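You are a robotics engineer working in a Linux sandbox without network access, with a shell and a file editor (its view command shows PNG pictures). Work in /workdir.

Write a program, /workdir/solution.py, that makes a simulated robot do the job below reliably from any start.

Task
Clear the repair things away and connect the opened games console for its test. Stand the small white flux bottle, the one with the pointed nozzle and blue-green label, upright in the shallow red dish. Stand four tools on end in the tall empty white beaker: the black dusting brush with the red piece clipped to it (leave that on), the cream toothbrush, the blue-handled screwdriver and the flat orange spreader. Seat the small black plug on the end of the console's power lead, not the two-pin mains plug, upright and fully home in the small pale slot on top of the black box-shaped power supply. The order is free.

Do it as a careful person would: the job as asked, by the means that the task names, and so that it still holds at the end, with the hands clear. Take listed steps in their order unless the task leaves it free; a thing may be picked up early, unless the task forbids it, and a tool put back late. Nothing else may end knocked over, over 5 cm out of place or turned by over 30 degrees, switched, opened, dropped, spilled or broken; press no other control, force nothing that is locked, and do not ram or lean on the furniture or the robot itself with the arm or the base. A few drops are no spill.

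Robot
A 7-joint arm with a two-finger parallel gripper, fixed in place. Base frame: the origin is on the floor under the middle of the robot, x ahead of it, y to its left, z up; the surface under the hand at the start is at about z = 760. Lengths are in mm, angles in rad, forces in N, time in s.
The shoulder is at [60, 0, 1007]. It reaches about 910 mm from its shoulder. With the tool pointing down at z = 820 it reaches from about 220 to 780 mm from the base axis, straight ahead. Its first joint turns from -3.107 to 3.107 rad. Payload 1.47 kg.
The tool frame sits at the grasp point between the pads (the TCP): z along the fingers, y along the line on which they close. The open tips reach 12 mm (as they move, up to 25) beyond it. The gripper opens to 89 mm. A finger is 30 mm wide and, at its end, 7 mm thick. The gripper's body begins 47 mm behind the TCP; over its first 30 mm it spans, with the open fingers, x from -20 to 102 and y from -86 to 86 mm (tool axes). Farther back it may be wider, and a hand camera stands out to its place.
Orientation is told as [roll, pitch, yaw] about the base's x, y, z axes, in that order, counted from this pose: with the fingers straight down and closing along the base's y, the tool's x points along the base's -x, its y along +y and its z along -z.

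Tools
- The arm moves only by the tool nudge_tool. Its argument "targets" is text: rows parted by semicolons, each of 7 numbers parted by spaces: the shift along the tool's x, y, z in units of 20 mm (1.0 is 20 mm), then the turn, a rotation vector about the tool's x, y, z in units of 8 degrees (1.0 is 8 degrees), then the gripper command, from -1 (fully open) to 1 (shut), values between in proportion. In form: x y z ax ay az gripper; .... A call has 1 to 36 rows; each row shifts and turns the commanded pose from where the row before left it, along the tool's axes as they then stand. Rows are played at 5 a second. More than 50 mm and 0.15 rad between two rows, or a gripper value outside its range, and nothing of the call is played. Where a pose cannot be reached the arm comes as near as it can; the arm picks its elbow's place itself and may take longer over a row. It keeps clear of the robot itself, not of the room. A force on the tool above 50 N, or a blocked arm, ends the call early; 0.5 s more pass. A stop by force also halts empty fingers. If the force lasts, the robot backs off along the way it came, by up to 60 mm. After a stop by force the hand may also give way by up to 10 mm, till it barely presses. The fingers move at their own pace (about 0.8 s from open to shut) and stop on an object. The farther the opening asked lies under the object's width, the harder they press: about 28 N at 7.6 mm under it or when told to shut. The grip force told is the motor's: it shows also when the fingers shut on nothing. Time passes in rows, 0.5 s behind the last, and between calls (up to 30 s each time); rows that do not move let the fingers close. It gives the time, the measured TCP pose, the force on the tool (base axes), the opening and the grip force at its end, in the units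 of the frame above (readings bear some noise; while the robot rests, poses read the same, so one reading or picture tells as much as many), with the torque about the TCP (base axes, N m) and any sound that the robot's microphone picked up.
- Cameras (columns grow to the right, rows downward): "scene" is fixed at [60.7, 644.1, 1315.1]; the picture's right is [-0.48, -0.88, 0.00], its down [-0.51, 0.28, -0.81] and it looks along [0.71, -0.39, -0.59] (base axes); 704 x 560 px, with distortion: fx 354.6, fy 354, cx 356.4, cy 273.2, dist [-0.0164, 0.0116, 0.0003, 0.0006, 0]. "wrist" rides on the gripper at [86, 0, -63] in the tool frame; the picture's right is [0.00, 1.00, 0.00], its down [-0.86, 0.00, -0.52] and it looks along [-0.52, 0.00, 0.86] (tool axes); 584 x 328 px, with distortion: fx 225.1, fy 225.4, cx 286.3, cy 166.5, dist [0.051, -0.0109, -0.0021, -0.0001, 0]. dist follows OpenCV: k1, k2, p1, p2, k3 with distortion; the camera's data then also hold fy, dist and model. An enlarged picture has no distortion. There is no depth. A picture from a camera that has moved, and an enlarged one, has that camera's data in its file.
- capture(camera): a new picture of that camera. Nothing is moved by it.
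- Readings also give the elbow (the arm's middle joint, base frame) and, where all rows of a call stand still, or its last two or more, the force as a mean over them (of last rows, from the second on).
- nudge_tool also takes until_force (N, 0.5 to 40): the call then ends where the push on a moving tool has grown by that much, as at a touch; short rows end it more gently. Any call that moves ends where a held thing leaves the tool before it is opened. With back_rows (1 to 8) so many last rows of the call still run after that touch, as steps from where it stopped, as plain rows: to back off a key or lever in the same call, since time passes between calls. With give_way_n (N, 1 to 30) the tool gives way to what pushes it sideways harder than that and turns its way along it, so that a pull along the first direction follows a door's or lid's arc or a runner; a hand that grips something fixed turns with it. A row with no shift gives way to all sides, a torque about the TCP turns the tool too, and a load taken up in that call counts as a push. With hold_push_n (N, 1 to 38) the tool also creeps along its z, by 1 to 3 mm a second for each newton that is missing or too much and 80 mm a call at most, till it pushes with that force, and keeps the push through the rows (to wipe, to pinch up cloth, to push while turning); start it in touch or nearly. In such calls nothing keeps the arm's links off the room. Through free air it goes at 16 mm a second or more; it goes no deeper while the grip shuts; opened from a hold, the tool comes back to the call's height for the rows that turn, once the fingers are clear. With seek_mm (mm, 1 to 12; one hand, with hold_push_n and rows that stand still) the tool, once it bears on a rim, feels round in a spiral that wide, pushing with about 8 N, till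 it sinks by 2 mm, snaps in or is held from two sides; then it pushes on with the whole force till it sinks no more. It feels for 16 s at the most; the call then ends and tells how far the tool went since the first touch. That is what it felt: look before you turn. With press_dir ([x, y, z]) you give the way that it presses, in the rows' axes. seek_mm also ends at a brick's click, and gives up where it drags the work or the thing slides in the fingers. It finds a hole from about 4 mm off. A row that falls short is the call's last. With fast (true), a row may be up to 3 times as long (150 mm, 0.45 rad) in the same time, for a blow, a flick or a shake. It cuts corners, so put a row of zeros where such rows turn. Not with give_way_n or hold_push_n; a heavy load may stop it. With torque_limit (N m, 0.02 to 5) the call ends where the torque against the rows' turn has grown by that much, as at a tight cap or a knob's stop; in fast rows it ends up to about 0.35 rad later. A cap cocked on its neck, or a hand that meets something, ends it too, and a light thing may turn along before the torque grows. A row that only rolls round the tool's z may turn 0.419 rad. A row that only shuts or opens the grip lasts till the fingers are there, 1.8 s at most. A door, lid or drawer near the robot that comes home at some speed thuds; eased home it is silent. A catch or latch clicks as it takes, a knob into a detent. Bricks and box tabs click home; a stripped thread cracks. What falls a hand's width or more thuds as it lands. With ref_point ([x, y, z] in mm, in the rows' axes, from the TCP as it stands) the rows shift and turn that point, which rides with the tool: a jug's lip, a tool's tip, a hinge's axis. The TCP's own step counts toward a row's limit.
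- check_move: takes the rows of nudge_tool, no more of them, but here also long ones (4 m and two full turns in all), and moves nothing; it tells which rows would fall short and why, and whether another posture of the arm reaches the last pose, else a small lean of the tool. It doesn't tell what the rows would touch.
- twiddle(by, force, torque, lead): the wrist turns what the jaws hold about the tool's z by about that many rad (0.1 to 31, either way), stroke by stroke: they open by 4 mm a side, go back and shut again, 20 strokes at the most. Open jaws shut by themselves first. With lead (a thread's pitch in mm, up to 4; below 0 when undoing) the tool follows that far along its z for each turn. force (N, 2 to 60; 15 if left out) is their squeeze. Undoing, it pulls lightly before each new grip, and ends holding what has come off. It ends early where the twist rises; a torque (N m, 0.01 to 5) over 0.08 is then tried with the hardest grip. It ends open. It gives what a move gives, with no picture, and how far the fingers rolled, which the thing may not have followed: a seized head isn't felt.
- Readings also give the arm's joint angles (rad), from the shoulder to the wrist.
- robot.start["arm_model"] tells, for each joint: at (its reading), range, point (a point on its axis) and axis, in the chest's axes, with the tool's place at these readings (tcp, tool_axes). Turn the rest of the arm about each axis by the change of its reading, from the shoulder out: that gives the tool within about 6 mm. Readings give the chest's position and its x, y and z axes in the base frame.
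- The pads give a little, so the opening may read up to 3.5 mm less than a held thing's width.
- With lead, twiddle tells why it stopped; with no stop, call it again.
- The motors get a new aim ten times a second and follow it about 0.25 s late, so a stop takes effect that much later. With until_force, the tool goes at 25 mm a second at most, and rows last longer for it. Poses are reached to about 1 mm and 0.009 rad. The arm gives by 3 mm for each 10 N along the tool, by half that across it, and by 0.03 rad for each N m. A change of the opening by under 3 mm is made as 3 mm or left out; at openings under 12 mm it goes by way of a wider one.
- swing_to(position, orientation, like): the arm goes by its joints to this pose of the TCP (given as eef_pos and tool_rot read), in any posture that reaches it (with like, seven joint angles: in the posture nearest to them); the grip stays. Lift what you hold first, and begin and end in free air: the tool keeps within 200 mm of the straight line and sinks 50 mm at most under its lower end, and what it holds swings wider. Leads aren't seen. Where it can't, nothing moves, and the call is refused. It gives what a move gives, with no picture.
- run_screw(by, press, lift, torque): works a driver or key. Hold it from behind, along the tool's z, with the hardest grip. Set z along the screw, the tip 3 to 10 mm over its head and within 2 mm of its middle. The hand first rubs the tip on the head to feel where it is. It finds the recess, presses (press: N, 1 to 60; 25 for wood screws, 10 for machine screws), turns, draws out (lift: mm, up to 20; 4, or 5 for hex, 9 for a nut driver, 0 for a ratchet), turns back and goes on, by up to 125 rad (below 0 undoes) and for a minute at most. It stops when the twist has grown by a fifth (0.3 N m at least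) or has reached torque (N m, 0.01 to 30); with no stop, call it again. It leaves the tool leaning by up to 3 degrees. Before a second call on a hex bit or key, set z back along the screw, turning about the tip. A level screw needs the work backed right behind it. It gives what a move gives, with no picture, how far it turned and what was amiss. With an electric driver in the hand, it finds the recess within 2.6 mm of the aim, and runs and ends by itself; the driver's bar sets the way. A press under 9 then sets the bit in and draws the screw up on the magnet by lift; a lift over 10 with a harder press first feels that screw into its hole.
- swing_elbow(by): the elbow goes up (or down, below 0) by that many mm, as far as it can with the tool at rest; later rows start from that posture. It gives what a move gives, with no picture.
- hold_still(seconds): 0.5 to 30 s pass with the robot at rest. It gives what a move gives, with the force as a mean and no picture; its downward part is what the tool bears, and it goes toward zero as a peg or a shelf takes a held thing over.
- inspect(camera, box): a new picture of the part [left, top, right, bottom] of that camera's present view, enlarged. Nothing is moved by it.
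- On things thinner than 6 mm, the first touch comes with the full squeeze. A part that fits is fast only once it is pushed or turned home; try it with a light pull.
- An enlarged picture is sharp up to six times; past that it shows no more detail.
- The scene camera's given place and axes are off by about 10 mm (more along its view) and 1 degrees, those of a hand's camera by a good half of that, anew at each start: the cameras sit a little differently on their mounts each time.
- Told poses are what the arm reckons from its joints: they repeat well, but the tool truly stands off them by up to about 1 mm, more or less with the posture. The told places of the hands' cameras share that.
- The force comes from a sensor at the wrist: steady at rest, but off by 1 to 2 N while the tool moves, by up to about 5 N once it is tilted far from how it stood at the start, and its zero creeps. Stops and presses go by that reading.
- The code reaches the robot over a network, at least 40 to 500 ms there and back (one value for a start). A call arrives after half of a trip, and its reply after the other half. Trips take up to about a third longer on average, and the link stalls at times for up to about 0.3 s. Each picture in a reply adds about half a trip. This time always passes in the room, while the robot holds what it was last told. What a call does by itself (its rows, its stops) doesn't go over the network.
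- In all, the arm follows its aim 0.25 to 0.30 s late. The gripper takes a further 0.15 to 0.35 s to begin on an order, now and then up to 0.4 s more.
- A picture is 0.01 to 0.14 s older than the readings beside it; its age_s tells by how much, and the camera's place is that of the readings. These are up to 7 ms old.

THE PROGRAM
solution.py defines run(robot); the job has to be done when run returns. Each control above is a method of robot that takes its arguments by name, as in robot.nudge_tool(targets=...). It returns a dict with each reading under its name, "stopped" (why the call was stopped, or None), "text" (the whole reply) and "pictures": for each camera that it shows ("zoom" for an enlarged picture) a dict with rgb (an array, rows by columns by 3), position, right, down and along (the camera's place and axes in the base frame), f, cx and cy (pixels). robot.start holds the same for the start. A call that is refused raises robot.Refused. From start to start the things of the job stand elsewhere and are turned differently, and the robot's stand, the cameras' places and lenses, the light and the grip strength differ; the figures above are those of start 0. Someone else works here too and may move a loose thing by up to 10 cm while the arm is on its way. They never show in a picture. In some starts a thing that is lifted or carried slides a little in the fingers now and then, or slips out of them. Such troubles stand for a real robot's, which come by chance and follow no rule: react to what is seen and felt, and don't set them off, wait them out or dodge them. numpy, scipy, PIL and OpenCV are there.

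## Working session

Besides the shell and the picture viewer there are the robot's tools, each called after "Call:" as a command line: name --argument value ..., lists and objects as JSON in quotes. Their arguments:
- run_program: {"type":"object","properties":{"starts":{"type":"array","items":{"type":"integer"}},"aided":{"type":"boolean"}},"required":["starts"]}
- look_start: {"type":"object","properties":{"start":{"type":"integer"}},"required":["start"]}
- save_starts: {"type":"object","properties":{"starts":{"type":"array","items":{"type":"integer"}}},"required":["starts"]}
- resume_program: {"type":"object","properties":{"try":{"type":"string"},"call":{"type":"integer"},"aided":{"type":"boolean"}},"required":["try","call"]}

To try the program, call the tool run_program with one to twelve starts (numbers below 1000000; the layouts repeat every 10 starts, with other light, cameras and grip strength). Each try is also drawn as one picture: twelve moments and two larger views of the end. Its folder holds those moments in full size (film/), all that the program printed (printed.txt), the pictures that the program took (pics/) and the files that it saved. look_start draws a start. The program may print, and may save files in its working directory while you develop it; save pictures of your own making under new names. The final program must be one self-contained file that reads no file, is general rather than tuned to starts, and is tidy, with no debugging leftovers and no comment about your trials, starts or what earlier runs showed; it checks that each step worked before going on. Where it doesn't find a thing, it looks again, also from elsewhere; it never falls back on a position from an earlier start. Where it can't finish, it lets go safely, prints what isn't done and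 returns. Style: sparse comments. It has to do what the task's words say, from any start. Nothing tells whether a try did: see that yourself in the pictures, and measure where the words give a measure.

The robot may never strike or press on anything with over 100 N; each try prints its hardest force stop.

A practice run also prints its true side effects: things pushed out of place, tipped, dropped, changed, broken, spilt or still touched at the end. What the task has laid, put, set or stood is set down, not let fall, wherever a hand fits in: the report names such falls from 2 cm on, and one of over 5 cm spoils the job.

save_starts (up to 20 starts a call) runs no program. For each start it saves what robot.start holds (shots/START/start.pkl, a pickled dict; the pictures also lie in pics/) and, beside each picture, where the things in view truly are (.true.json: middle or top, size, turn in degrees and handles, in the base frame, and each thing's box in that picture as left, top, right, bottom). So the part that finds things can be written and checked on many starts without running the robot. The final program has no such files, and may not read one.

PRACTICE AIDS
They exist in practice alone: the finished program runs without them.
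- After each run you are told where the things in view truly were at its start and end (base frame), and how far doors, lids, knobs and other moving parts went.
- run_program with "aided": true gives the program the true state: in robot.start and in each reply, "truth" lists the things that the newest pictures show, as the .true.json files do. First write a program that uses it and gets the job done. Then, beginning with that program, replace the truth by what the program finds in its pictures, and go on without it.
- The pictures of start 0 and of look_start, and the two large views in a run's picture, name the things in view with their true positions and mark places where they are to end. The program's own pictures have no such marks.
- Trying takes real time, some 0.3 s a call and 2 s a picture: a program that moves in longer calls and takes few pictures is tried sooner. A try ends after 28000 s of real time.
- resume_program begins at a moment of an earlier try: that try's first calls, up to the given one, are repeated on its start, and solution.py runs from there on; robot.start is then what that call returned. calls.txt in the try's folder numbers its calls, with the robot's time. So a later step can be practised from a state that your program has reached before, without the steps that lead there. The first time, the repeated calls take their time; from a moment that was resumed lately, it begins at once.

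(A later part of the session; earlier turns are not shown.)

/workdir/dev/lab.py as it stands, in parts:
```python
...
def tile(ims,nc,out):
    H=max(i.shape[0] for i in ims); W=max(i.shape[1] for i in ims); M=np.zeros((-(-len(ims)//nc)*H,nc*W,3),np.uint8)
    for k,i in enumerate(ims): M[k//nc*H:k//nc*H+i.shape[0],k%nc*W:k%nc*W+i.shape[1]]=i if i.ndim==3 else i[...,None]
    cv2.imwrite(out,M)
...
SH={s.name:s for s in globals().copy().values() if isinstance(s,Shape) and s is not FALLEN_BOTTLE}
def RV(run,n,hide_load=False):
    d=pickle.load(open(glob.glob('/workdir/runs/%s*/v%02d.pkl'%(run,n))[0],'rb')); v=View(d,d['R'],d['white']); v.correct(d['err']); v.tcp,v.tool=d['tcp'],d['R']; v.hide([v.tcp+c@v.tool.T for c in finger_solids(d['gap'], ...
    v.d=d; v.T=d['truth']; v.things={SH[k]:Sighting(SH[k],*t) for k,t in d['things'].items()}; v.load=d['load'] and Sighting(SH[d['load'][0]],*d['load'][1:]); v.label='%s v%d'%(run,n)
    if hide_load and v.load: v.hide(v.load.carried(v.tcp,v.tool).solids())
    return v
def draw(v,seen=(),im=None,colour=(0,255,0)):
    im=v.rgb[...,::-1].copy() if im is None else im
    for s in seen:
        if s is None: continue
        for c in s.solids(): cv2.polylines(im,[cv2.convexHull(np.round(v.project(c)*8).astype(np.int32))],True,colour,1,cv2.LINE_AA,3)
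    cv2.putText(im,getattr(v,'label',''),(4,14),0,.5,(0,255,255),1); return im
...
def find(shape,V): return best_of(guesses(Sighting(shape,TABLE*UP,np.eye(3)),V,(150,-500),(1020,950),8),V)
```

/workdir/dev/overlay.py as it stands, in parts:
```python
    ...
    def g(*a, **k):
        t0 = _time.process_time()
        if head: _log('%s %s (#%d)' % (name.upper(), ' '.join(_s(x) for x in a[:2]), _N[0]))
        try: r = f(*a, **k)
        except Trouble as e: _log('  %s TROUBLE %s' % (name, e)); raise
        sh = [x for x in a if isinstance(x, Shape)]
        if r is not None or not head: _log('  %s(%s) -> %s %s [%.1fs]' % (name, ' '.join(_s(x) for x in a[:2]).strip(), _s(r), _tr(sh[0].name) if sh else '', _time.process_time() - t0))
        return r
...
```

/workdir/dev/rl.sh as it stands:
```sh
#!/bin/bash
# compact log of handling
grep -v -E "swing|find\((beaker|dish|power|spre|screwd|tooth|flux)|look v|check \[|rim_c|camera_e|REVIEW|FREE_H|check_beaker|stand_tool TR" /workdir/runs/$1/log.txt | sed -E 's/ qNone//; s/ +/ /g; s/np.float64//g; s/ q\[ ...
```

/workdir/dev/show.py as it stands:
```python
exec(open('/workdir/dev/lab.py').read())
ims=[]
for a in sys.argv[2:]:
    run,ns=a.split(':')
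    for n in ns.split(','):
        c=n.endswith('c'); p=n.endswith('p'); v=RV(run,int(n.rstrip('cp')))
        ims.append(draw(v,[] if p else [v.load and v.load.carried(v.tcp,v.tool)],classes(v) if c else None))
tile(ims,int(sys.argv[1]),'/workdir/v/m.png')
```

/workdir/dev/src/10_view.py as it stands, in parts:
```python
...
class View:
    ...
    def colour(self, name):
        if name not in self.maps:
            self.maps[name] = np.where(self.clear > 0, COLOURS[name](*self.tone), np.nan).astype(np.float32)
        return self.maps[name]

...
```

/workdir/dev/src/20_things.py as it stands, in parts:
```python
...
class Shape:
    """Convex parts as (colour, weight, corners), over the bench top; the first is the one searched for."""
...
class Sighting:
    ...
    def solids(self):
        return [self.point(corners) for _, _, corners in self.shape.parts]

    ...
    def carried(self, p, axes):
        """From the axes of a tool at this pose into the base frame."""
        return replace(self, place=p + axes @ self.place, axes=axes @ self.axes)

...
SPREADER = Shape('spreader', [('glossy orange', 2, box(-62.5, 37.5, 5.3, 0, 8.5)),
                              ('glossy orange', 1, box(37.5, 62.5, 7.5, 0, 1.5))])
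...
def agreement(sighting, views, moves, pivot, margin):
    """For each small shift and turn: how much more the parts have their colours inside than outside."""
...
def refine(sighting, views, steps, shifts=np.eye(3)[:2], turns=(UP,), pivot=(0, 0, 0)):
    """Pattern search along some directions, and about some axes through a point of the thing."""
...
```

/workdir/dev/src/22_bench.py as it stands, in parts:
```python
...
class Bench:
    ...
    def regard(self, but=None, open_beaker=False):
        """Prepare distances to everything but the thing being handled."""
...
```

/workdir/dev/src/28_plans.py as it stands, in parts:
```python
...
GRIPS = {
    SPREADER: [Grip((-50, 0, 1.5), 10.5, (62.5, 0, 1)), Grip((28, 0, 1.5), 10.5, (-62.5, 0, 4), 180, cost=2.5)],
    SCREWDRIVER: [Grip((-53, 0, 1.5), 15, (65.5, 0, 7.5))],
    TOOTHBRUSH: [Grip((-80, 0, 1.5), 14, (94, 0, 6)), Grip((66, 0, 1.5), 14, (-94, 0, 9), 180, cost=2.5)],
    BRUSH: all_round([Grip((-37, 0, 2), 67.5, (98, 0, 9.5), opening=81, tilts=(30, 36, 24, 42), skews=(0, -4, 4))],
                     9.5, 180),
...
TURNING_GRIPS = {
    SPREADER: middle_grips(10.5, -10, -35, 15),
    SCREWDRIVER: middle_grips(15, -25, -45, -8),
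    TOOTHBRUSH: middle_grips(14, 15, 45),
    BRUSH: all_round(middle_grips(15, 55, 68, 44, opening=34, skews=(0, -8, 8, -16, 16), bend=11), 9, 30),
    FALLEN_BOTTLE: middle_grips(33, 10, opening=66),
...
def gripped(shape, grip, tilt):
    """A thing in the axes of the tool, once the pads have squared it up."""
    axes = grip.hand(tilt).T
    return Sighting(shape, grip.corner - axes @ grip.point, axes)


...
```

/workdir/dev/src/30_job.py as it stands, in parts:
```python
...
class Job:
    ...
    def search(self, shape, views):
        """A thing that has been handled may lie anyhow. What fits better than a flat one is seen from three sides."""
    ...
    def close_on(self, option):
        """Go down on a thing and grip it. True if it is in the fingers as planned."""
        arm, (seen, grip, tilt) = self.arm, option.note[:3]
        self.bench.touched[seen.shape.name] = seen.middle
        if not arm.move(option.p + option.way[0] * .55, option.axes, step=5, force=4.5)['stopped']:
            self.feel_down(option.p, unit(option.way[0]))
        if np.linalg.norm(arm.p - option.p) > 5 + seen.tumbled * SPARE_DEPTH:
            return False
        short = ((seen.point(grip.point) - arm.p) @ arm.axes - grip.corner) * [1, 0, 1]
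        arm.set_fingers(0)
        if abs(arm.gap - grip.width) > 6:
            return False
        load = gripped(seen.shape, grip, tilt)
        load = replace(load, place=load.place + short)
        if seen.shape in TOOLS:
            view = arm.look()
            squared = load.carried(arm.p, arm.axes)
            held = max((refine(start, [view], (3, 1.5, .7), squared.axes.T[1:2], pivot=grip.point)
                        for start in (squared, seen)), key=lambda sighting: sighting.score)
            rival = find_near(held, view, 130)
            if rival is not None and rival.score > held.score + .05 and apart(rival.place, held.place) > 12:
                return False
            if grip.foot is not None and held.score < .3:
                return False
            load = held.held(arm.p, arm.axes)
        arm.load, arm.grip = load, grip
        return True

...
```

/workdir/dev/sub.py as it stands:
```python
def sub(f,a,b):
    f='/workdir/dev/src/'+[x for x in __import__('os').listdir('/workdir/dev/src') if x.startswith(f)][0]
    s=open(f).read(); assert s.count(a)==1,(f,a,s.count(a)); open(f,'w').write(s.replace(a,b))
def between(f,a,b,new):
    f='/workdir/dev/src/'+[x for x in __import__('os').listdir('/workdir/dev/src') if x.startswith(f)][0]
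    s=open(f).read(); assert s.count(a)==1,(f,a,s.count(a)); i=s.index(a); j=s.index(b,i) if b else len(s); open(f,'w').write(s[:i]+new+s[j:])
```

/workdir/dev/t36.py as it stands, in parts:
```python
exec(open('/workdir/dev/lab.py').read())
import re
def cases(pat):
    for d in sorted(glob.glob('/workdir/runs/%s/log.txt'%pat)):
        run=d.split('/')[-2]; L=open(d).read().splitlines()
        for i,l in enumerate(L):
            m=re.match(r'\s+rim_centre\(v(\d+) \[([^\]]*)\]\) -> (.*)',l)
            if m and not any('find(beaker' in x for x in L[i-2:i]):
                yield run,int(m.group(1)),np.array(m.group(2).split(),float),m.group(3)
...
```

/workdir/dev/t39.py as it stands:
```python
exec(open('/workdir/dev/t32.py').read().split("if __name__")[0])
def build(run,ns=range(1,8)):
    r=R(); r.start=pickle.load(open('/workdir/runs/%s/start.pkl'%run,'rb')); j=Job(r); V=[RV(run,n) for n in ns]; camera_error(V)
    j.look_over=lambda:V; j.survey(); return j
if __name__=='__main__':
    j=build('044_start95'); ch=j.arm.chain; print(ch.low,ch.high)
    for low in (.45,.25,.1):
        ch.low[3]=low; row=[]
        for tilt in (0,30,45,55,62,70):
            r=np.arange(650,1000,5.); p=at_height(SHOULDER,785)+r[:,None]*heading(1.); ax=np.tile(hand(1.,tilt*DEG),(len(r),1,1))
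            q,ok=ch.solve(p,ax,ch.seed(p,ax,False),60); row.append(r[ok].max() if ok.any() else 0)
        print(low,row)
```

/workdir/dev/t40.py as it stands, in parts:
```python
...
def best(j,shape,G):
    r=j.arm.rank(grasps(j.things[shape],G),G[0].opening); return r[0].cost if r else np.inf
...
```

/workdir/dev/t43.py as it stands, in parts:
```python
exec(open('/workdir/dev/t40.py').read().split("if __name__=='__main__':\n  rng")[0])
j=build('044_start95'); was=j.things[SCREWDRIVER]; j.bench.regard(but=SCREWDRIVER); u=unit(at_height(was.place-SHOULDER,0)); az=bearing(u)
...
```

```bash
cd /workdir; grep -v swing runs/048_start112/log.txt | sed -n 17,60p | cut -c1-200; echo ......; dev/rl.sh 048_start114 | awk '/SEAT_PLUG/{f=1} f' | head -48
```

```text
  find(screwdriver [7]) -> screwdriver@[374.  605.2 760. ] yaw 110 pitch -0 sc 0.87  [0.3s]
  find(brush [7]) -> brush@[836.2 187.3 760. ] yaw 8 pitch -0 sc 0.60  [1.1s]
  find(toothbrush [7]) -> toothbrush@[410.1 155.  760. ] yaw -90 pitch -0 sc 0.89  [0.4s]
STAND_TOOL  spreader (#22)
  brush_side() -> 7.853981633974483  [0.2s]
  direct/turning [np.float64(7.8), np.float64(11.2)]
PICK  spreader (#22)
    #23 t40 nudge [ 421.5 -262.  1072.8] F[0.6 0.  0.1] gap 48.0
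  chose opt [309.5 306.3 787. ] z[-0.47  0.73 -0.5 ] cost 7.8 grip[28.   0.   1.5] face 0.0 dir 180 (60, 30, 0) q[ 0.3  0.1 -0.   2.4  1.   1.3 -2.5] of 8 no. 0
    look v8
  find(spreader [v8]) -> spreader@[301.1 346.8 760. ] yaw -87 pitch -0 sc 0.88  [0.1s]
    #28 t48 nudge!4.5 [325.9 282.1 836.3] F[-1.   1.2 -1.1] gap 48.0
    #29 t51 nudge!3.5 [314.5 302.2 799.6] F[-1.6  1.4 -1.1] gap 48.0
    #30 t53 nudge!2.5 [310.  306.3 786.7] F[-0.9  1.5 -1.3] gap 48.0
    #31 t55 nudge [310.3 306.3 786.9] F[-1.2  1.5 -1.3] gap 11.2
    look v9
  find(spreader [v9]) -> None  [0.1s]
  close_on(opt [310.3 307.  787. ] z[-0.47  0.73 -0.5 ] cost 5.4 grip[28.   0.   1.5] face 0.0 dir 180 (60, 30, 0) qNone) -> False  [0.1s]
    #33 t57 nudge [310.3 306.3 786.9] F[-1.1  1.6 -1.2] gap 48.0
    #34 t58 nudge [338.4 263.4 876.6] F[-1.6  1.6 -1.5] gap 48.0
    look v10
  find(spreader [v10]) -> spreader@[286.3 344.2 760. ] yaw -58 pitch -0 sc 0.64  [0.1s]
    #36 t60 nudge [338.5 263.5 876.4] F[-1.5  1.6 -1.8] gap 48.0
  chose opt [309.4 314.1 788.7] z[-0.62  0.48 -0.62] cost 5.4 grip[28.   0.   1.5] face 0.0 dir 180 (52, 20, 0) q[ 0.4  0.2 -0.   2.1  0.8  1.4 -2.5] of 31 no. 0
    look v11
  find(spreader [v11]) -> spreader@[286.2 344.  760. ] yaw -57 pitch -0 sc 0.71  [0.1s]
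    #40 t64 nudge!4.5 [330.1 297.9 840.9] F[-1.1  0.9 -1.4] gap 48.0
    #41 t67 nudge!3.5 [313.8 310.3 801.1] F[-1.5  1.3 -1. ] gap 48.0
    #42 t69 nudge!2.5 [309.7 314.2 789. ] F[-1.2  1.  -1.2] gap 48.0
    #43 t71 nudge [310.1 313.9 788.9] F[-1.2  1.2 -1.2] gap 11.2
    look v12
  find(spreader [v12]) -> None  [0.1s]
  close_on(opt [309.7 314.1 788.7] z[-0.63  0.48 -0.62] cost 3.8 grip[28.   0.   1.5] face 0.0 dir 180 (52, 20, 0) qNone) -> False  [0.1s]
    #45 t73 nudge [310.1 313.9 788.9] F[-1.   1.3 -1.2] gap 48.0
    #46 t74 nudge [346.8 285.1 885.6] F[-1.2  1.1 -1.7] gap 48.0
    look v13
  find(spreader [v13]) -> spreader@[277.  339.4 760. ] yaw -37 pitch -0 sc 0.64  [0.1s]
    #48 t76 nudge [346.8 285.4 885.2] F[-1.   1.1 -1.5] gap 48.0
  chose opt [306.  320.3 789.8] z[-0.67  0.21 -0.71] cost 3.8 grip[28.   0.   1.5] face 0.0 dir 180 (45, 20, 0) q[ 0.5  0.3 -0.   1.9  0.5  1.5 -2.5] of 40 no. 0
    look v14
  find(spreader [v14]) -> spreader@[277.1 339.  760. ] yaw -37 pitch -0 sc 0.68  [0.1s]
    #52 t80 nudge!4.5 [327.7 313.  846. ] F[-0.9  0.6 -1.5] gap 48.0
    #53 t83 nudge!3.5 [311.3 318.2 803. ] F[-0.8  0.6 -1.5] gap 48.0
    #54 t85 nudge!2.5 [306.  319.5 789.3] F[-0.5  0.9 -1.5] gap 48.0
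......
SEAT_PLUG (#180)
 ring_centre(v36 [622.3 254.9 808. ]) -> [620.9 254.3 808. ]
 find(plug [v36]) -> None
 find(plug [v36]) -> plug@[688.4 270.7 760. ] yaw 89 pitch -0 sc 0.60
PICK plug (#183)
 #184 t323 nudge [587.8 219.8 974.4] F[ 0.3 -0.6 -0.3] gap 31.9
 chose opt [691.2 279.9 791. ] z[ 0. 0. -1.] cost 0.4 grip[24 0 6] face 0.0 dir 180 (0, 10, 0) of 9 no. 0
 find(plug [v37]) -> plug@[688.4 271. 760. ] yaw 88 pitch -0 sc 0.66
 #189 t330 nudge!4.5 [691.3 279.6 856.7] F[ 0.3 -0.1 0. ] gap 31.9
 #190 t333 nudge!3.5 [691. 281.3 805.5] F[ 0.4 -0.2 0. ] gap 31.9
 #191 t335 nudge!2.5 [690.9 280.5 790.8] F[ 0.6 -0.2 -0.1] gap 31.9
 #192 t337 nudge [690.9 280.5 790.7] F[ 0.3 -0.4 0. ] gap 11.2
 close_on(opt [691.3 280.2 791. ] z[ 0. 0. -1.] cost 0.2 grip[24 0 6] face 0.0 dir 180 (0, 10, 0)) -> True
 #193 t338 nudge [690.9 280.3 853.9] F[0.6 0. 0. ] gap 11.2
 pick(plug) -> opt [691.3 280.2 791. ] z[ 0. 0. -1.] cost 0.2 grip[24 0 6] face 0.0 dir 180 (0, 10, 0)
 #194 t340 nudge [622.8 271.9 848. ] F[ 5.2 0.3 -1.7] gap 11.2
 ring_centre(v38 [620.9 254.3 808. ]) -> None
 barrel_centre(v38 [622.9 262.5 819.2]) -> [622.6 254.3 819.2]
 #196 t344 nudge!12 [690.2 280.7 853.3] F[ 0.3 -0.2 0.1] gap 11.2
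 seat_plug TROUBLE the plug does not go home
 #197 t347 nudge!6 [689.4 278.9 794.5] F[-0.1 -1.9 1.7] gap 10.8 STOP 
 #198 t349 nudge [689.1 280.8 793.8] F[ 0.6 -0.1 -0.1] gap 24.9
 #199 t350 nudge [689.2 281.1 848.5] F[ 0.6 0.1 -0.6] gap 24.9
 #200 t351 nudge [689.3 280.8 888.7] F[ 0.3 0.1 -0.4] gap 24.9
 #201 t355 nudge!8 [688.4 279.9 969. ] F[0.5 0.1 0.5] gap 24.9 SHORT
 #202 t357 nudge [688.4 279.7 968.6] F[0.5 0. 0. ] gap 88.3
 barrel_centre(v39 [620.9 254.3 827. ]) -> [620.4 257.9 827. ]
 ring_centre(v39 [620.9 254.3 808. ]) -> [620.2 254.9 808. ]
 check_socket() -> []
SURVEY (#205)
 #206 t361 nudge [620.5 304.1 914.5] F[ 0. -0.4 -0.2] gap 88.3
SEAT_PLUG (#228)
 ring_centre(v47 [620.5 255. 808. ]) -> [620.8 254.2 808. ]
 find(plug [v47]) -> None
 find(plug [v47]) -> plug@[686.9 265.9 760. ] yaw 82 pitch -0 sc 0.59
PICK plug (#231)
 #232 t402 nudge [585.7 220.5 974.7] F[ 0.2 -0.5 -0.1] gap 31.5
 chose opt [690.8 274.7 791. ] z[ 0. 0. -1.] cost 0.8 grip[24 0 6] face 0.0 dir 180 (0, 10, 0) of 11 no. 0
 find(plug [v48]) -> plug@[686.9 266.5 760. ] yaw 81 pitch -0 sc 0.63
 #237 t410 nudge!4.5 [690.9 274.6 857.5] F[ 0.2 -0.1 -0.2] gap 31.5
 #238 t412 nudge!3.5 [690.8 275.8 803.8] F[0.1 0. 0. ] gap 31.5
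 #239 t414 nudge!2.5 [690.4 274.9 791.7] F[0.3 0. 0.1] gap 31.5
 #240 t416 nudge [690.5 274.8 791.8] F[ 0.2 -0.1 0. ] gap 10.8
 close_on(opt [691. 275.2 791. ] z[ 0. 0. -1.] cost 0.2 grip[24 0 6] face 0.0 dir 180 (0, 10, 0)) -> True
 #241 t417 nudge [690.6 275.8 853.8] F[ 0.3 -0.1 -0.1] gap 10.8
 pick(plug) -> opt [691. 275.2 791. ] z[ 0. 0. -1.] cost 0.2 grip[24 0 6] face 0.0 dir 180 (0, 10, 0)
 #242 t420 nudge [622.2 270.6 848.7] F[ 4.8 0.2 -1.4] gap 10.8
 ring_centre(v49 [620.8 254.2 808. ]) -> [620.4 254.7 808. ]
```

```bash
cd /workdir; grep -v "swing\|nudge!" runs/048_start112/log.txt | sed -n 52,84p | cut -c1-170; python3 dev/show.py 3 048_start112:8p,9p,12p,15p,18p,21p
```

```text
    #55 t87 nudge [306.  319.6 789.3] F[-0.7  1.  -1.3] gap 10.8
    look v15
  find(spreader [v15]) -> None  [0.1s]
  close_on(opt [306.2 320.1 789.8] z[-0.68  0.21 -0.71] cost 3.3 grip[28.   0.   1.5] face 0.0 dir 180 (45, 20, 0) qNone) -> False  [0.2s]
    #57 t89 nudge [306.  319.6 789.3] F[-0.7  1.  -1.4] gap 48.0 HEARD thud, thud
    #58 t91 nudge [346.5 307.6 892.7] F[-1.3  0.8 -1.3] gap 48.0
    look v16
  find(spreader [v16]) -> None  [0.1s]
    #60 t93 nudge [346.5 307.8 892.4] F[-1.2  0.9 -1.1] gap 88.4
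    look v17
  find(spreader [v17]) -> None  [0.1s]
  pick TROUBLE the spreader is not where it was
  stand_tool TROUBLE the spreader is not where it was
FREE_HAND  (#62)
REVIEW  [spreader] (#62)
    look v18
  find(beaker [v18]) -> beaker@[357. -92. 760.] yaw 0 pitch -0 sc 0.69  [0.0s]
  rim_centre(v18 [357. -92. 890.]) -> [358.6 -92.  889.1]  [0.1s]
  check_beaker() -> []  [0.2s]
SURVEY  (#65)
    #66 t101 nudge [ 383.3 -135.4 1036.7] F[-0.6  0.4 -0.1] gap 88.4
    look v19
    look v20
    look v21
    look v22
    look v23
    look v24
    look v25
  find(beaker [7]) -> beaker@[358.9 -92.  760. ] yaw 0 pitch -0 sc 0.75  [0.1s]
  find(dish [7]) -> dish@[739.3  60.1 760. ] yaw 0 pitch -0 sc 0.75  [0.1s]
  find(power supply [7]) -> power supply@[609.7 205.5 760. ] yaw -0 pitch -0 sc 0.51  [0.5s]
  find(flux bottle [7]) -> flux bottle@[373.2 486.7 760. ] yaw 0 pitch -0 sc 0.84  [0.3s]
  find(flux bottle-fallen [7]) -> None  [1.2s]
```

View /workdir/v/m.png

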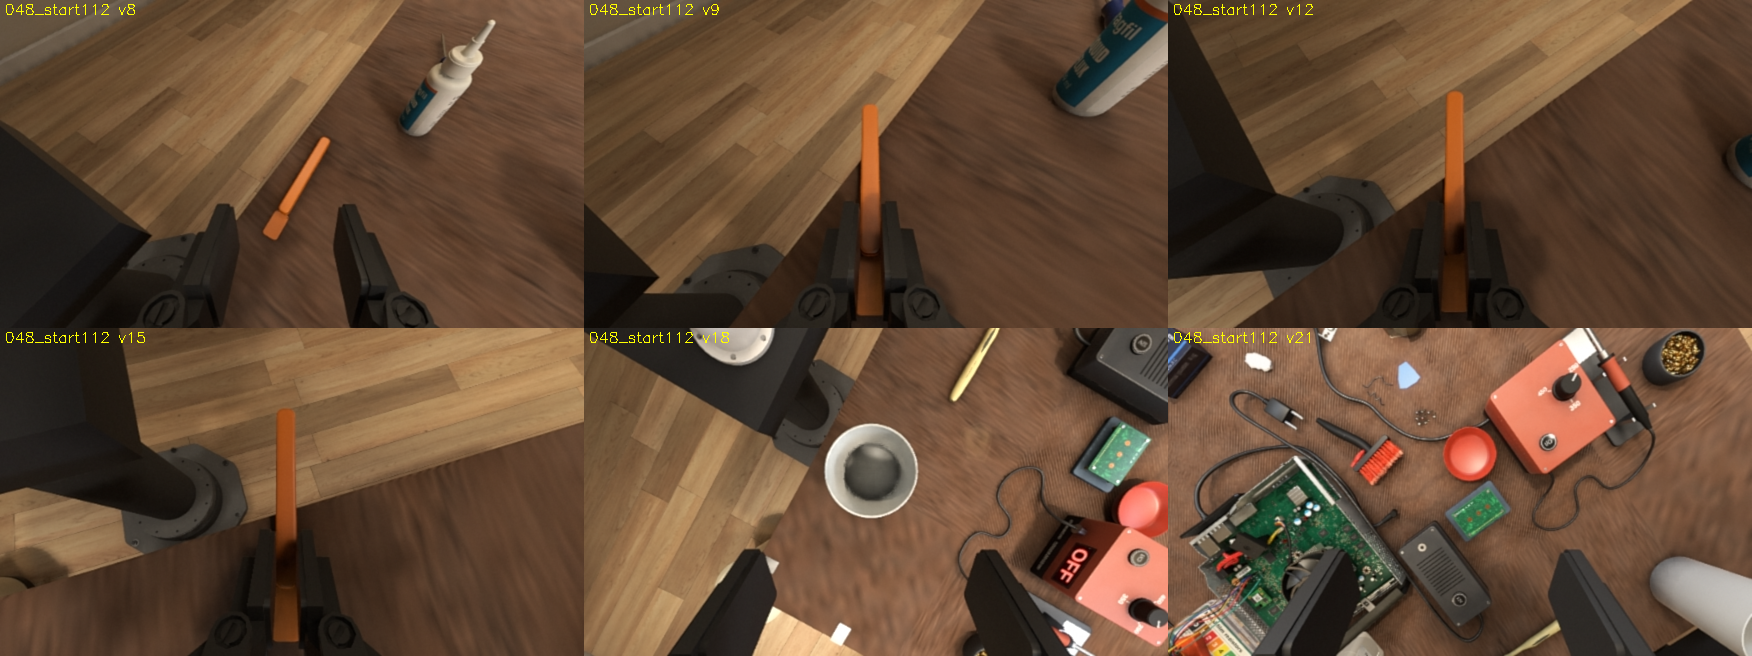

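```bash
cd /workdir; cat dev/src/10_view.py | sed -n 1,110p; cat dev/lab.py | head -50
```

```text
# ---------------------------------------------------------------- pictures

WOOD = np.array([.33, .31])


def ramp(x, zero, one):
    return np.clip((x - zero) / (one - zero), 0, 1)


def band(x, low, high, soft):
    return ramp(x, low - soft, low + soft) * ramp(x, high + soft, high - soft)


# Colour classes over log(red / green), log(green / blue) and log brightness relative to the bench.
COLOURS = {
    'wood': lambda a, b, v: band(a, .21, .47, .03) * band(b - a, -.14, .1, .03) * ramp(v, .75, .55),
    'bench': lambda a, b, v: band(a, .25, .43, .03) * band(b - a, -.1, .04, .03),
    'grey': lambda a, b, v: band(a, -.15, .2, .07) * band(b - a, -.12, .2, .04),
    'pale': lambda a, b, v: band(a, -.1, .21, .05) * band(b - a, -.1, .2, .04) * ramp(v, -.35, .1),
    'straw': lambda a, b, v: band(a, -.05, .21, .04) * ramp(b - a, .11, .22),
    'cream': lambda a, b, v: COLOURS['straw'](a, b, v) * ramp(v, 0, .4),
    'shaded cream': lambda a, b, v: COLOURS['straw'](a, b, v) * ramp(v, -1, -.6),
    'orange': lambda a, b, v: ramp(a, .27, .36) * ramp(b, .4, .52) * ramp(b - a, -.15, 0) * ramp(v, -.4, -.1),
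    'sheen': lambda a, b, v: (ramp(a - .45 * b, -.06, -.01) * ramp(b, .2, .3) * ramp(b - a, -.15, 0)
                              * ramp(v, .35, .55)),
    'glossy orange': lambda *tone: np.maximum(COLOURS['orange'](*tone), COLOURS['sheen'](*tone)),
    'red': lambda a, b, v: ramp(a, .2, .4) * ramp(b - a, -.12, -.28),
    'blue': lambda a, b, v: ramp(b, .05, -.2) * ramp(b - a, -.03, -.18),
    'teal': lambda a, b, v: ramp(a, -.05, -.3) * band(b, -.35, .2, .06),
    'label': lambda *tone: np.maximum(COLOURS['grey'](*tone), COLOURS['teal'](*tone)),
    'white': lambda a, b, v: np.maximum(COLOURS['grey'](a, b, v) * ramp(v, 0, 1), COLOURS['teal'](a, b, v)),
    'black': lambda a, b, v: COLOURS['grey'](a, b, v) * ramp(v, .7, .2),
    'other': lambda *tone: 1 - COLOURS['wood'](*tone),
    'dark': lambda a, b, v: (np.maximum(COLOURS['black'](a, b, v), .6 * COLOURS['other'](a, b, v))
                             * (.3 + .7 * ramp(v, 0, -.75))),
    'light': lambda a, b, v: v,
}


class View:
    """A picture with its camera, and with colours measured against the bench top."""

    def __init__(self, picture, tool_axes, white=None):
        self.rgb = picture['rgb']
        self.focal = np.array([picture['f'], picture.get('fy', picture['f'])])
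        self.centre = np.array([picture['cx'], picture['cy']])
        self.dist = np.array(picture.get('dist', np.zeros(5)), float)
        self.told_place = np.array(picture['position'], float)
        self.told_axes = np.array([picture[k] for k in ('right', 'down', 'along')], float).T
        self.mount = tool_axes @ CAMERA_AXES
        self.correct(np.zeros(6))
        self.clear = np.ones(self.rgb.shape[:2], np.uint8)
        self.maps = {}
        logs = np.log(cv2.GaussianBlur(self.rgb.astype(np.float32), (0, 0), .6) + 2)
        self.tone = np.stack([logs[..., 0] - logs[..., 1], logs[..., 1] - logs[..., 2], logs[..., 1]])
        self.white = self._white_balance(white)
        self.tone -= self.white[:, None, None].astype(np.float32)

    def correct(self, error):
        self.place = self.told_place + self.mount @ error[:3]
        self.axes = turn(self.mount @ error[3:]) @ self.told_axes

    def cover(self, solids):
        """A mask of the picture that is 1 on these convex solids."""
        mask = np.zeros_like(self.clear)
        for corners in solids:
            cv2.fillConvexPoly(mask, cv2.convexHull(np.round(self.project(corners)).astype(np.int32)), 1)
        return mask

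    def hide(self, solids):
        self.clear &= 1 - self.cover(solids)
        self.maps = {}

    def _white_balance(self, known):
        tone = self.tone[:, ::3, ::3].reshape(3, -1)
        chroma = WOOD if known is None else WOOD + known[:2]
        for radius in (.14, .1, .06, .06) if known is None else (.06,):
            near = np.hypot(tone[0] - chroma[0], tone[1] - chroma[1]) < radius
            if near.mean() < .08:
                return np.array([0, 0, np.median(tone[2])]) if known is None else known
            chroma = np.median(tone[:2, near], axis=1)
        return np.append(chroma - WOOD if known is None else known[:2], np.median(tone[2, near]))

    def project(self, points, distort=True):
        local = (points - self.place) @ self.axes
        depth = np.maximum(local[..., 2], 1)
        x, y = local[..., 0] / depth, local[..., 1] / depth
        if distort and self.dist.any():
            k1, k2, p1, p2, k3 = self.dist
            r = np.minimum(x * x + y * y, 3)
            x, y = (x * k + 2 * p1 * x * y + p2 * (r + 2 * x * x),
                    y * k + 2 * p2 * x * y + p1 * (r + 2 * y * y))
        return np.clip(np.stack([x, y], -1) * self.focal + self.centre, -1e4, 1e4)

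    def sight(self, pixels):
        """Directions of pixels in the camera's axes."""
        flat = ((np.reshape(pixels, (-1, 1, 2)) - self.centre) / self.focal).astype(float)
        flat = cv2.undistortPoints(flat, np.eye(3), self.dist)[:, 0]
        return unit(np.column_stack([flat, np.ones(len(flat))]))

    def colour(self, name):
        if name not in self.maps:
            self.maps[name] = np.where(self.clear > 0, COLOURS[name](*self.tone), np.nan).astype(np.float32)
        return self.maps[name]

    def sample(self, name, points):
        """A colour class at these points, NaN where the picture does not show them."""
import glob,pickle,time,sys,os
for f in sorted(glob.glob('/workdir/dev/src/[0-2]*.py')): exec(compile(open(f).read(),f,'exec'))
np.set_printoptions(precision=2,suppress=True,linewidth=170)
def LV(f,gap=89,white=None):
    d=pickle.load(open(f+'.pkl','rb')); v=View(d,d['R'],white); v.tcp,v.tool=d['tcp'],d['R']; v.hide([v.tcp+c@v.tool.T for c in finger_solids(d.get("gap",gap),3)]); return v
def survey(d,cal=True):
    V=[LV(f'{d}/s{i}') for i in range(7)]
    if cal:
        if not os.path.exists(d+'/cal.npy'): np.save(d+'/cal.npy',camera_error(V))
        e=np.load(d+'/cal.npy')
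        for v in V: v.correct(e)
    return V
def TR(d): return pickle.load(open(d+'/truth.pkl','rb'))
DIRS=sorted(glob.glob('/workdir/runs/014_*'))
PAL={'wood':(30,50,80),'grey':(110,110,110),'pale':(255,255,255),'cream':(120,255,255),'orange':(0,140,255),'red':(0,0,255),'blue':(255,0,0),'teal':(200,200,0)}
def classes(v):
    im=np.zeros(v.rgb.shape,float)
    for k,c in PAL.items():
        w=np.nan_to_num(v.colour(k))[...,None]; im=im*(1-w)+w*np.array(c)
    im[v.clear==0]=im[v.clear==0]*.3+(60,0,60)
    return im.astype(np.uint8)
def tile(ims,nc,out):
    H=max(i.shape[0] for i in ims); W=max(i.shape[1] for i in ims); M=np.zeros((-(-len(ims)//nc)*H,nc*W,3),np.uint8)
    for k,i in enumerate(ims): M[k//nc*H:k//nc*H+i.shape[0],k%nc*W:k%nc*W+i.shape[1]]=i if i.ndim==3 else i[...,None]
    cv2.imwrite(out,M)
def S_(shape,p,a=0): return Sighting(shape,p,turn(UP*a))
def truth_of(shape,T):
    g=lambda n,k='centre':at_height(T[n][k],TABLE)
    y=lambda n,o=0:(T[n]['yaw']+o)*DEG
    m={'beaker':'water beaker','flux bottle':'flux bottle','spreader':'paste spreader','screwdriver':'torx screwdriver','toothbrush':'toothbrush'}
    if shape.name in m: return S_(shape,g(m[shape.name]),0 if shape.round else y(m[shape.name]))
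    if shape.name=='dish': return S_(shape,g('screw dish_top','top'))
    if shape.name=='brush': a=y('dusting brush',90); return S_(shape,g('dusting brush')+turn(UP*a)@[-31.9,-3,0],a)
    if shape.name=='power supply': return S_(shape,g('console power supply'),y('console power supply',180))
    if shape.name=='plug': a=y('console lead plug',180); return S_(shape,g('console lead plug')-heading(a)*8.1,a)
def err(s,t): 
    if s is None: return 'NONE'
    d=turn(-UP*t.yaw)@(s.place-t.place); return '%5.1f %5.1f %4.0f %.2f'%(d[0],d[1],wrap(s.yaw-t.yaw)/DEG,s.score)
for f in sorted(glob.glob('/workdir/dev/src/[3-9]*.py')): exec(compile(open(f).read(),f,'exec'))
SH={s.name:s for s in globals().copy().values() if isinstance(s,Shape) and s is not FALLEN_BOTTLE}
def RV(run,n,hide_load=False):
    d=pickle.load(open(glob.glob('/workdir/runs/%s*/v%02d.pkl'%(run,n))[0],'rb')); v=View(d,d['R'],d['white']); v.correct(d['err']); v.tcp,v.tool=d['tcp'],d['R']; v.hide([v.tcp+c@v.tool.T for c in finger_solids(d['gap'],1)])
    v.d=d; v.T=d['truth']; v.things={SH[k]:Sighting(SH[k],*t) for k,t in d['things'].items()}; v.load=d['load'] and Sighting(SH[d['load'][0]],*d['load'][1:]); v.label='%s v%d'%(run,n)
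    if hide_load and v.load: v.hide(v.load.carried(v.tcp,v.tool).solids())
    return v
def draw(v,seen=(),im=None,colour=(0,255,0)):
    im=v.rgb[...,::-1].copy() if im is None else im
    for s in seen:
        if s is None: continue
        for c in s.solids(): cv2.polylines(im,[cv2.convexHull(np.round(v.project(c)*8).astype(np.int32))],True,colour,1,cv2.LINE_AA,3)
```

```bash
cd /workdir; cat > dev/t44.py <<'E'
exec(open('/workdir/dev/lab.py').read())
import re
def holds(pattern):
    """(run, view no, shape, grip, tilt, verdict, seen) for each closing that took a picture"""
    for f in sorted(glob.glob('/workdir/runs/%s/log.txt'%pattern)):
        L=open(f).read().split('\n'); run=f.split('/')[3]
        for i,l in enumerate(L):
            if l.startswith('PICK'): name=l[6:].split(' (')[0]
            if l.startswith('  close_on(') and i>2 and L[i-2].startswith('    look v') and L[i-1].startswith('  find('):
                m=re.search(r'grip\[([^\]]*)\] face (\S+) dir (\S+) \((-?\d+)',l); shape=SH[name]
                pt=np.array(m.group(1).split(),float)
                G=[g for g in GRIPS[shape]+TURNING_GRIPS[shape] if np.abs(np.array(g.point)-pt).max()<.11 and g.face==float(m.group(2)) and g.direction==float(m.group(3))]
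                if G: yield run,int(L[i-2].split('v')[1]),shape,G[0],int(m.group(4)),'True' in l.split('->')[1]
def fit(v,shape,grip,tilt):
    sq=gripped(shape,grip,tilt).carried(v.tcp,v.tool)
    return refine(sq,[v],(3,1.5,.7),sq.axes.T[1:2],pivot=grip.point)
def parts(s,v): return [round(float(agreement(replace(s,shape=Shape('x',[p])),[v],np.zeros((1,6)),s.place,.7)[0]),2) for p in s.shape.parts]
if __name__=='__main__':
    ims=[]
    for run,n,shape,grip,tilt,ok in list(holds('048_start112'))[:3]:
        v=RV(run,n); s=fit(v,shape,grip,tilt); print(run,n,s.score,parts(s,v),v.white)
        ims+=[draw(v,[s])[60:,190:390],cv2.cvtColor((np.nan_to_num(v.colour('glossy orange'),nan=.3)*255).astype(np.uint8),cv2.COLOR_GRAY2BGR)[60:,190:390]]
        for y in (120,160,200,230,280): print('   ',y,v.tone[:,y,286],v.tone[:,y,265])
    tile(ims,6,'/workdir/v/m.png')
    out={}
    for run,n,shape,grip,tilt,ok in list(holds('04[3478]_*'))+list(holds('03[0-8]_*')):
        v=RV(run,n); s=fit(v,shape,grip,tilt); out.setdefault((shape.name,grip.foot is not None and grip.direction),[]).append((round(s.score,2),ok,run,n))
    for k,r in out.items(): r.sort(); print(k,len(r),'median',r[len(r)//2][0],r[:4],'rejected',[x for x in r[4:] if not x[1]])
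E
python3 dev/t44.py | sed 's/np.float64//g'
```

```text
048_start112 9 0.26908029294481467 [0.4, 0.0] [ 0.01 -0.    4.17]
    120 [0.63 0.86 0.54] [0.26 0.38 0.41]
    160 [0.58 0.7  0.6 ] [0.24 0.39 0.62]
    200 [0.55 0.52 0.29] [ 0.32  0.34 -0.38]
    230 [ 0.52  0.44 -0.13] [ 0.12  0.19 -0.53]
    280 [ 0.57  0.7  -0.43] [ 0.06  0.09 -0.55]
048_start112 12 0.2744954427083333 [0.41, 0.0] [ 0.01 -0.    4.05]
    120 [0.67 1.03 0.54] [0.26 0.41 0.37]
    160 [0.65 0.93 0.55] [0.26 0.38 0.51]
    200 [0.67 0.77 0.17] [ 0.33  0.4  -0.66]
    230 [ 0.66  0.84 -0.8 ] [ 0.14  0.23 -0.67]
    280 [ 0.66  1.06 -0.58] [ 0.12  0.19 -1.33]
048_start112 15 0.29149989053314806 [0.4, 0.08] [ 0.01 -0.    4.11]
    120 [0.7  0.99 0.28] [0.27 0.37 0.42]
    160 [0.68 0.85 0.27] [0.24 0.37 0.66]
    200 [0.69 0.84 0.09] [ 0.32  0.3  -0.56]
    230 [ 0.96  0.77 -1.84] [ 0.15  0.24 -0.8 ]
    280 [ 0.62  0.98 -0.23] [ 0.12  0.2  -1.07]
('spreader', 0.0) 46 median 0.67 [((0.32), True, '032_start54', 21), ((0.54), True, '032_start50', 23), ((0.55), True, '032_start51', 22), ((0.55), True, '032_start54', 19)] rejected []
('screwdriver', 0.0) 77 median 0.7 [((0.39), True, '032_start51', 39), ((0.43), True, '043_start87', 24), ((0.45), True, '043_start89', 14), ((0.48), True, '043_start82', 14)] rejected []
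('brush', 0.0) 61 median 0.5 [((0.05), True, '033_start51', 12), ((0.06), True, '038_start50', 9), ((0.12), True, '048_start114', 30), ((0.13), True, '034_start59', 33)] rejected []
('toothbrush', 180) 8 median 0.66 [((0.59), True, '043_start80', 31), ((0.62), True, '032_start51', 56), ((0.64), True, '047_start100', 40), ((0.65), True, '032_start57', 54)] rejected []
('toothbrush', 0.0) 46 median 0.62 [((0.35), True, '047_start104', 45), ((0.4), True, '044_start94', 44), ((0.42), True, '043_start84', 31), ((0.42), True, '048_start114', 55)] rejected []
('spreader', 180) 13 median 0.53 [((0.27), False, '048_start112', 9), ((0.27), False, '048_start112', 12), ((0.29), False, '048_start112', 15), ((0.43), True, '044_start97', 9)] rejected []
```

View /workdir/v/m.png

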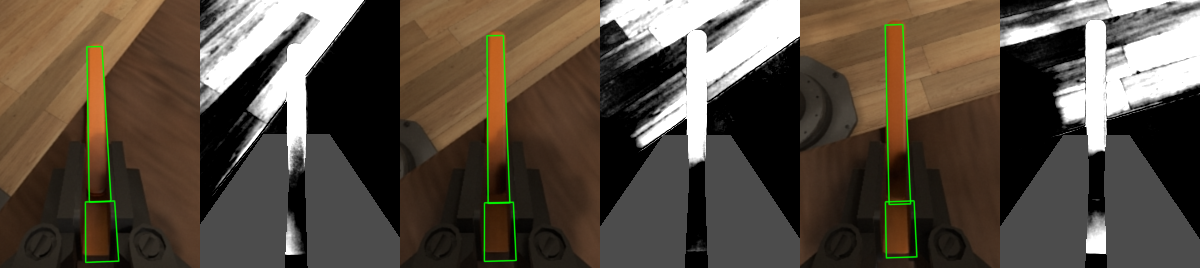

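```bash
cd /workdir; cat > dev/t45.py <<'E'
exec(open('/workdir/dev/t44.py').read().split("if __name__=='__main__':\n    ims")[0])
out={}; ims=[]
for pat in ('02[0-9]_*','03[0-9]_*','04[0-8]_*'):
  for run,n,shape,grip,tilt,ok in holds(pat):
    if grip.foot is None: continue
    try: v=RV(run,n)
    except Exception as e: continue
    s=fit(v,shape,grip,tilt); out.setdefault((shape.name,grip.direction),[]).append((round(float(s.score),2),parts(s,v),ok,run,n))
    if (not ok or s.score<.34) and 'start112' not in run: ims.append(draw(v,[s])[:,130:450]); cv2.putText(ims[-1],'%s v%d %.2f %s'%(run,n,s.score,ok),(2,320),0,.5,(0,255,255),1)
for k,r in out.items(): r.sort(); print(k,len(r),'median',r[len(r)//2][0],*r[:4],'rejected',[x for x in r[4:] if not x[2]])
print(len(ims)); tile(ims[:12],4,'/workdir/v/m.png')
E
python3 dev/t45.py | sed 's/np.float64//g'; grep -l "held.score < .3" runs/*/solution.py | head -2
```

```text
runs/017_start32/solution.py
runs/017_start35/solution.pyTraceback (most recent call last):
  File "/workdir/dev/t45.py", line 4, in <module>
    for run,n,shape,grip,tilt,ok in holds(pat):
                                    ~~~~~^^^^^
  File "<string>", line 11, in holds
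AttributeError: 'NoneType' object has no attribute 'group'
```

View /workdir/v/m.png

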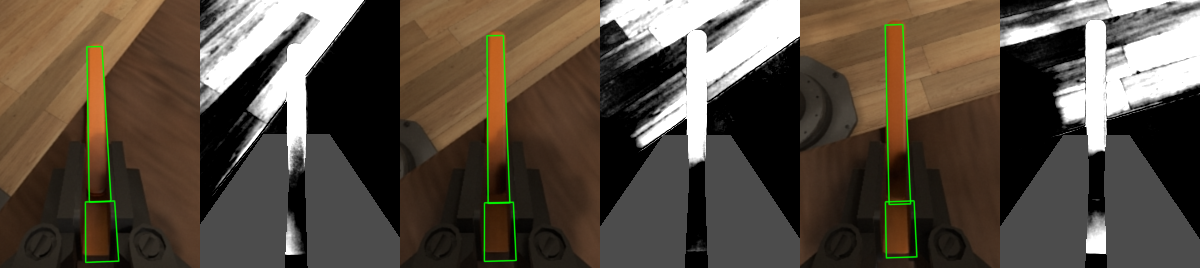

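```bash
cd /workdir; python3 - <<'E'
s=open('dev/t44.py').read()
s=s.replace("""m=re.search(r'grip\\[([^\\]]*)\\] face (\\S+) dir (\\S+) \\((-?\\d+)',l); shape=SH[name]""","""m=re.search(r'grip\\[([^\\]]*)\\] face (\\S+) dir (\\S+) \\((-?\\d+)',l.replace('] dir','] face 0 dir')); shape=SH[name]
                if not m: continue""")
open('dev/t44.py','w').write(s)
E
sed -i "s/('02\[0-9\]_\*'/('01[6-9]_*','02[0-9]_*'/" dev/t45.py; python3 dev/t45.py | sed 's/np.float64//g'; for f in runs/0[1-4]*/log.txt; do grep -B2 "close_on.*-> False" $f | grep -A2 "look v" | grep -c close_on | grep -v "^0" | sed "s|^|$f |"; done | tr '\n' ' ' | sed 's|runs/||g; s|/log.txt||g'
```

```text
('brush', 0.0) 101 median 0.52 (0.13, [0.01, 0.11, 0.28, 0.53], True, '034_start59', 33) (0.14, [0.0, 0.03, 0.48, 0.56], True, '034_start59', 46) (0.2, [0.08, 0.15, 0.44, 0.52], True, '035_start52', 18) (0.25, [0.27, 0.07, 0.16, 0.61], True, '027_start55', 19) rejected []
('spreader', 0.0) 48 median 0.67 (0.32, [0.44, 0.09], True, '032_start54', 21) (0.54, [0.59, 0.44], True, '032_start50', 23) (0.55, [0.59, 0.47], True, '032_start51', 22) (0.61, [0.64, 0.55], True, '032_start51', 9) rejected []
('screwdriver', 0.0) 64 median 0.72 (0.55, [0.43, 0.8], True, '043_start83', 162) (0.56, [0.47, 0.74], True, '043_start83', 57) (0.58, [0.5, 0.74], True, '043_start85', 14) (0.6, [0.49, 0.82], True, '043_start83', 203) rejected []
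('toothbrush', 180) 8 median 0.66 (0.59, [0.66, 0.77, 0.37], True, '043_start80', 31) (0.62, [0.69, 0.79, 0.39], True, '032_start51', 56) (0.64, [0.69, 0.77, 0.47], True, '047_start100', 40) (0.65, [0.65, 0.77, 0.58], True, '032_start57', 54) rejected []
('toothbrush', 0.0) 49 median 0.62 (0.35, [0.44, 0.46, 0.11], True, '047_start104', 45) (0.4, [0.49, 0.52, 0.15], True, '044_start94', 44) (0.4, [0.49, 0.59, 0.14], True, '040_start74', 33) (0.42, [0.55, 0.51, 0.1], True, '048_start114', 55) rejected []
('spreader', 180) 15 median 0.55 (0.27, [0.4, 0.0], False, '048_start112', 9) (0.27, [0.41, 0.0], False, '048_start112', 12) (0.29, [0.4, 0.08], False, '048_start112', 15) (0.43, [0.65, 0.01], True, '044_start97', 9) rejected []
8
017_start38 8 019_start45 1 045_start5 2 048_start112 3 
```

View /workdir/v/m.png

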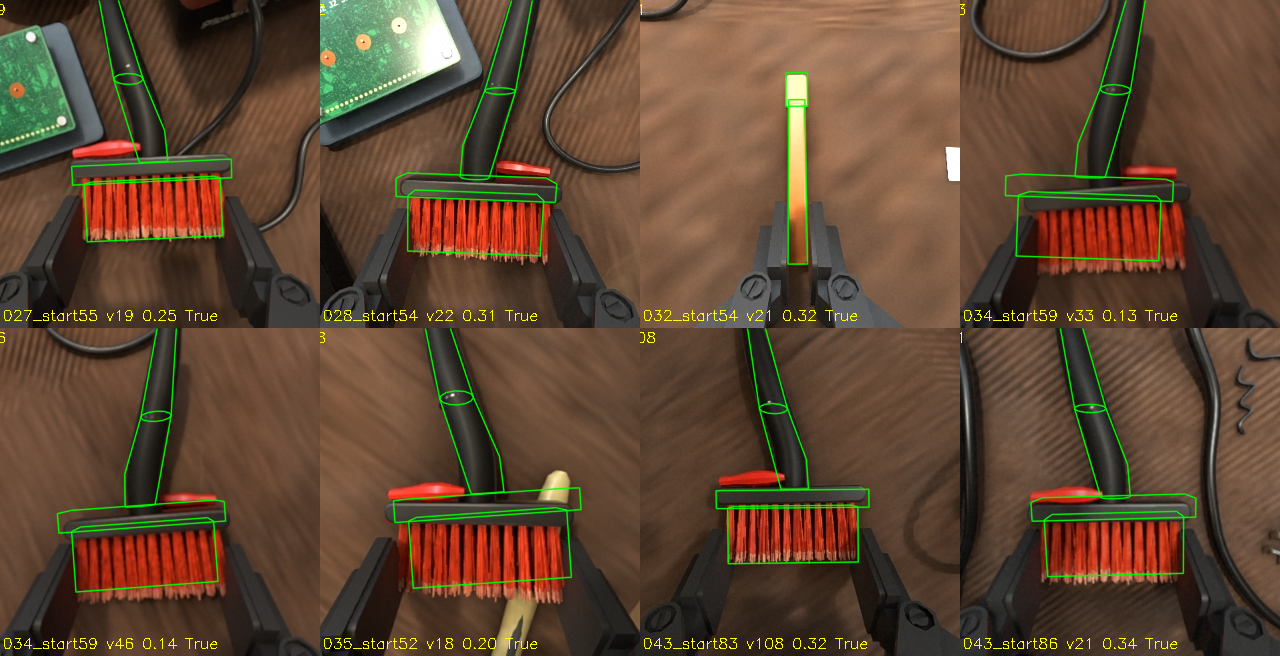

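```bash
cd /workdir; python3 - <<'E'
exec(open('/workdir/dev/sub.py').read())
sub('30','held.score < .3:','held.score < .12:')
E
for s in 043_start82 044_start92 047_start102 048_start112; do grep -m1 -A4 "direct/turning" runs/$s/log.txt | grep "direct\|chose" | cut -c1-150 | sed 's/np.float64//g'; done
cat > dev/t46.py <<'E'
exec(open('/workdir/dev/t40.py').read().split("if __name__=='__main__':\n  rng")[0])
ims=[]
for run in ('047_start102','048_start112'):
    j=build(run); b=j.bench; im=cv2.applyColorMap(np.clip(b.heights*2.5,0,255).astype(np.uint8),cv2.COLORMAP_JET); im[b.inset<=0]=0
    im=cv2.resize(im,None,fx=4,fy=4,interpolation=cv2.INTER_NEAREST)
    for s in j.things.values():
        for c in s.solids(): cv2.polylines(im,[cv2.convexHull(np.round(((c-b.CORNER)[:,1::-1]/8+.5)*4).astype(np.int32))],True,(255,255,255),1)
    ims.append(im)
    b.regard(but=SPREADER); print([best(j,SPREADER,G[SPREADER]) for G in (GRIPS,TURNING_GRIPS)])
tile(ims,2,'/workdir/v/m.png')
E
python3 dev/t46.py
```

```text
  direct/turning [(1.0), (0.1)]
  direct/turning [(1.0), (0.1)]
  direct/turning [(0.5), (0.0)]
  direct/turning [(7.8), (11.2)]
[np.float64(0.5123077521852732), np.float64(0.19354072637082131)]
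[np.float64(7.959438713690967), np.float64(11.384093769538648)]
```

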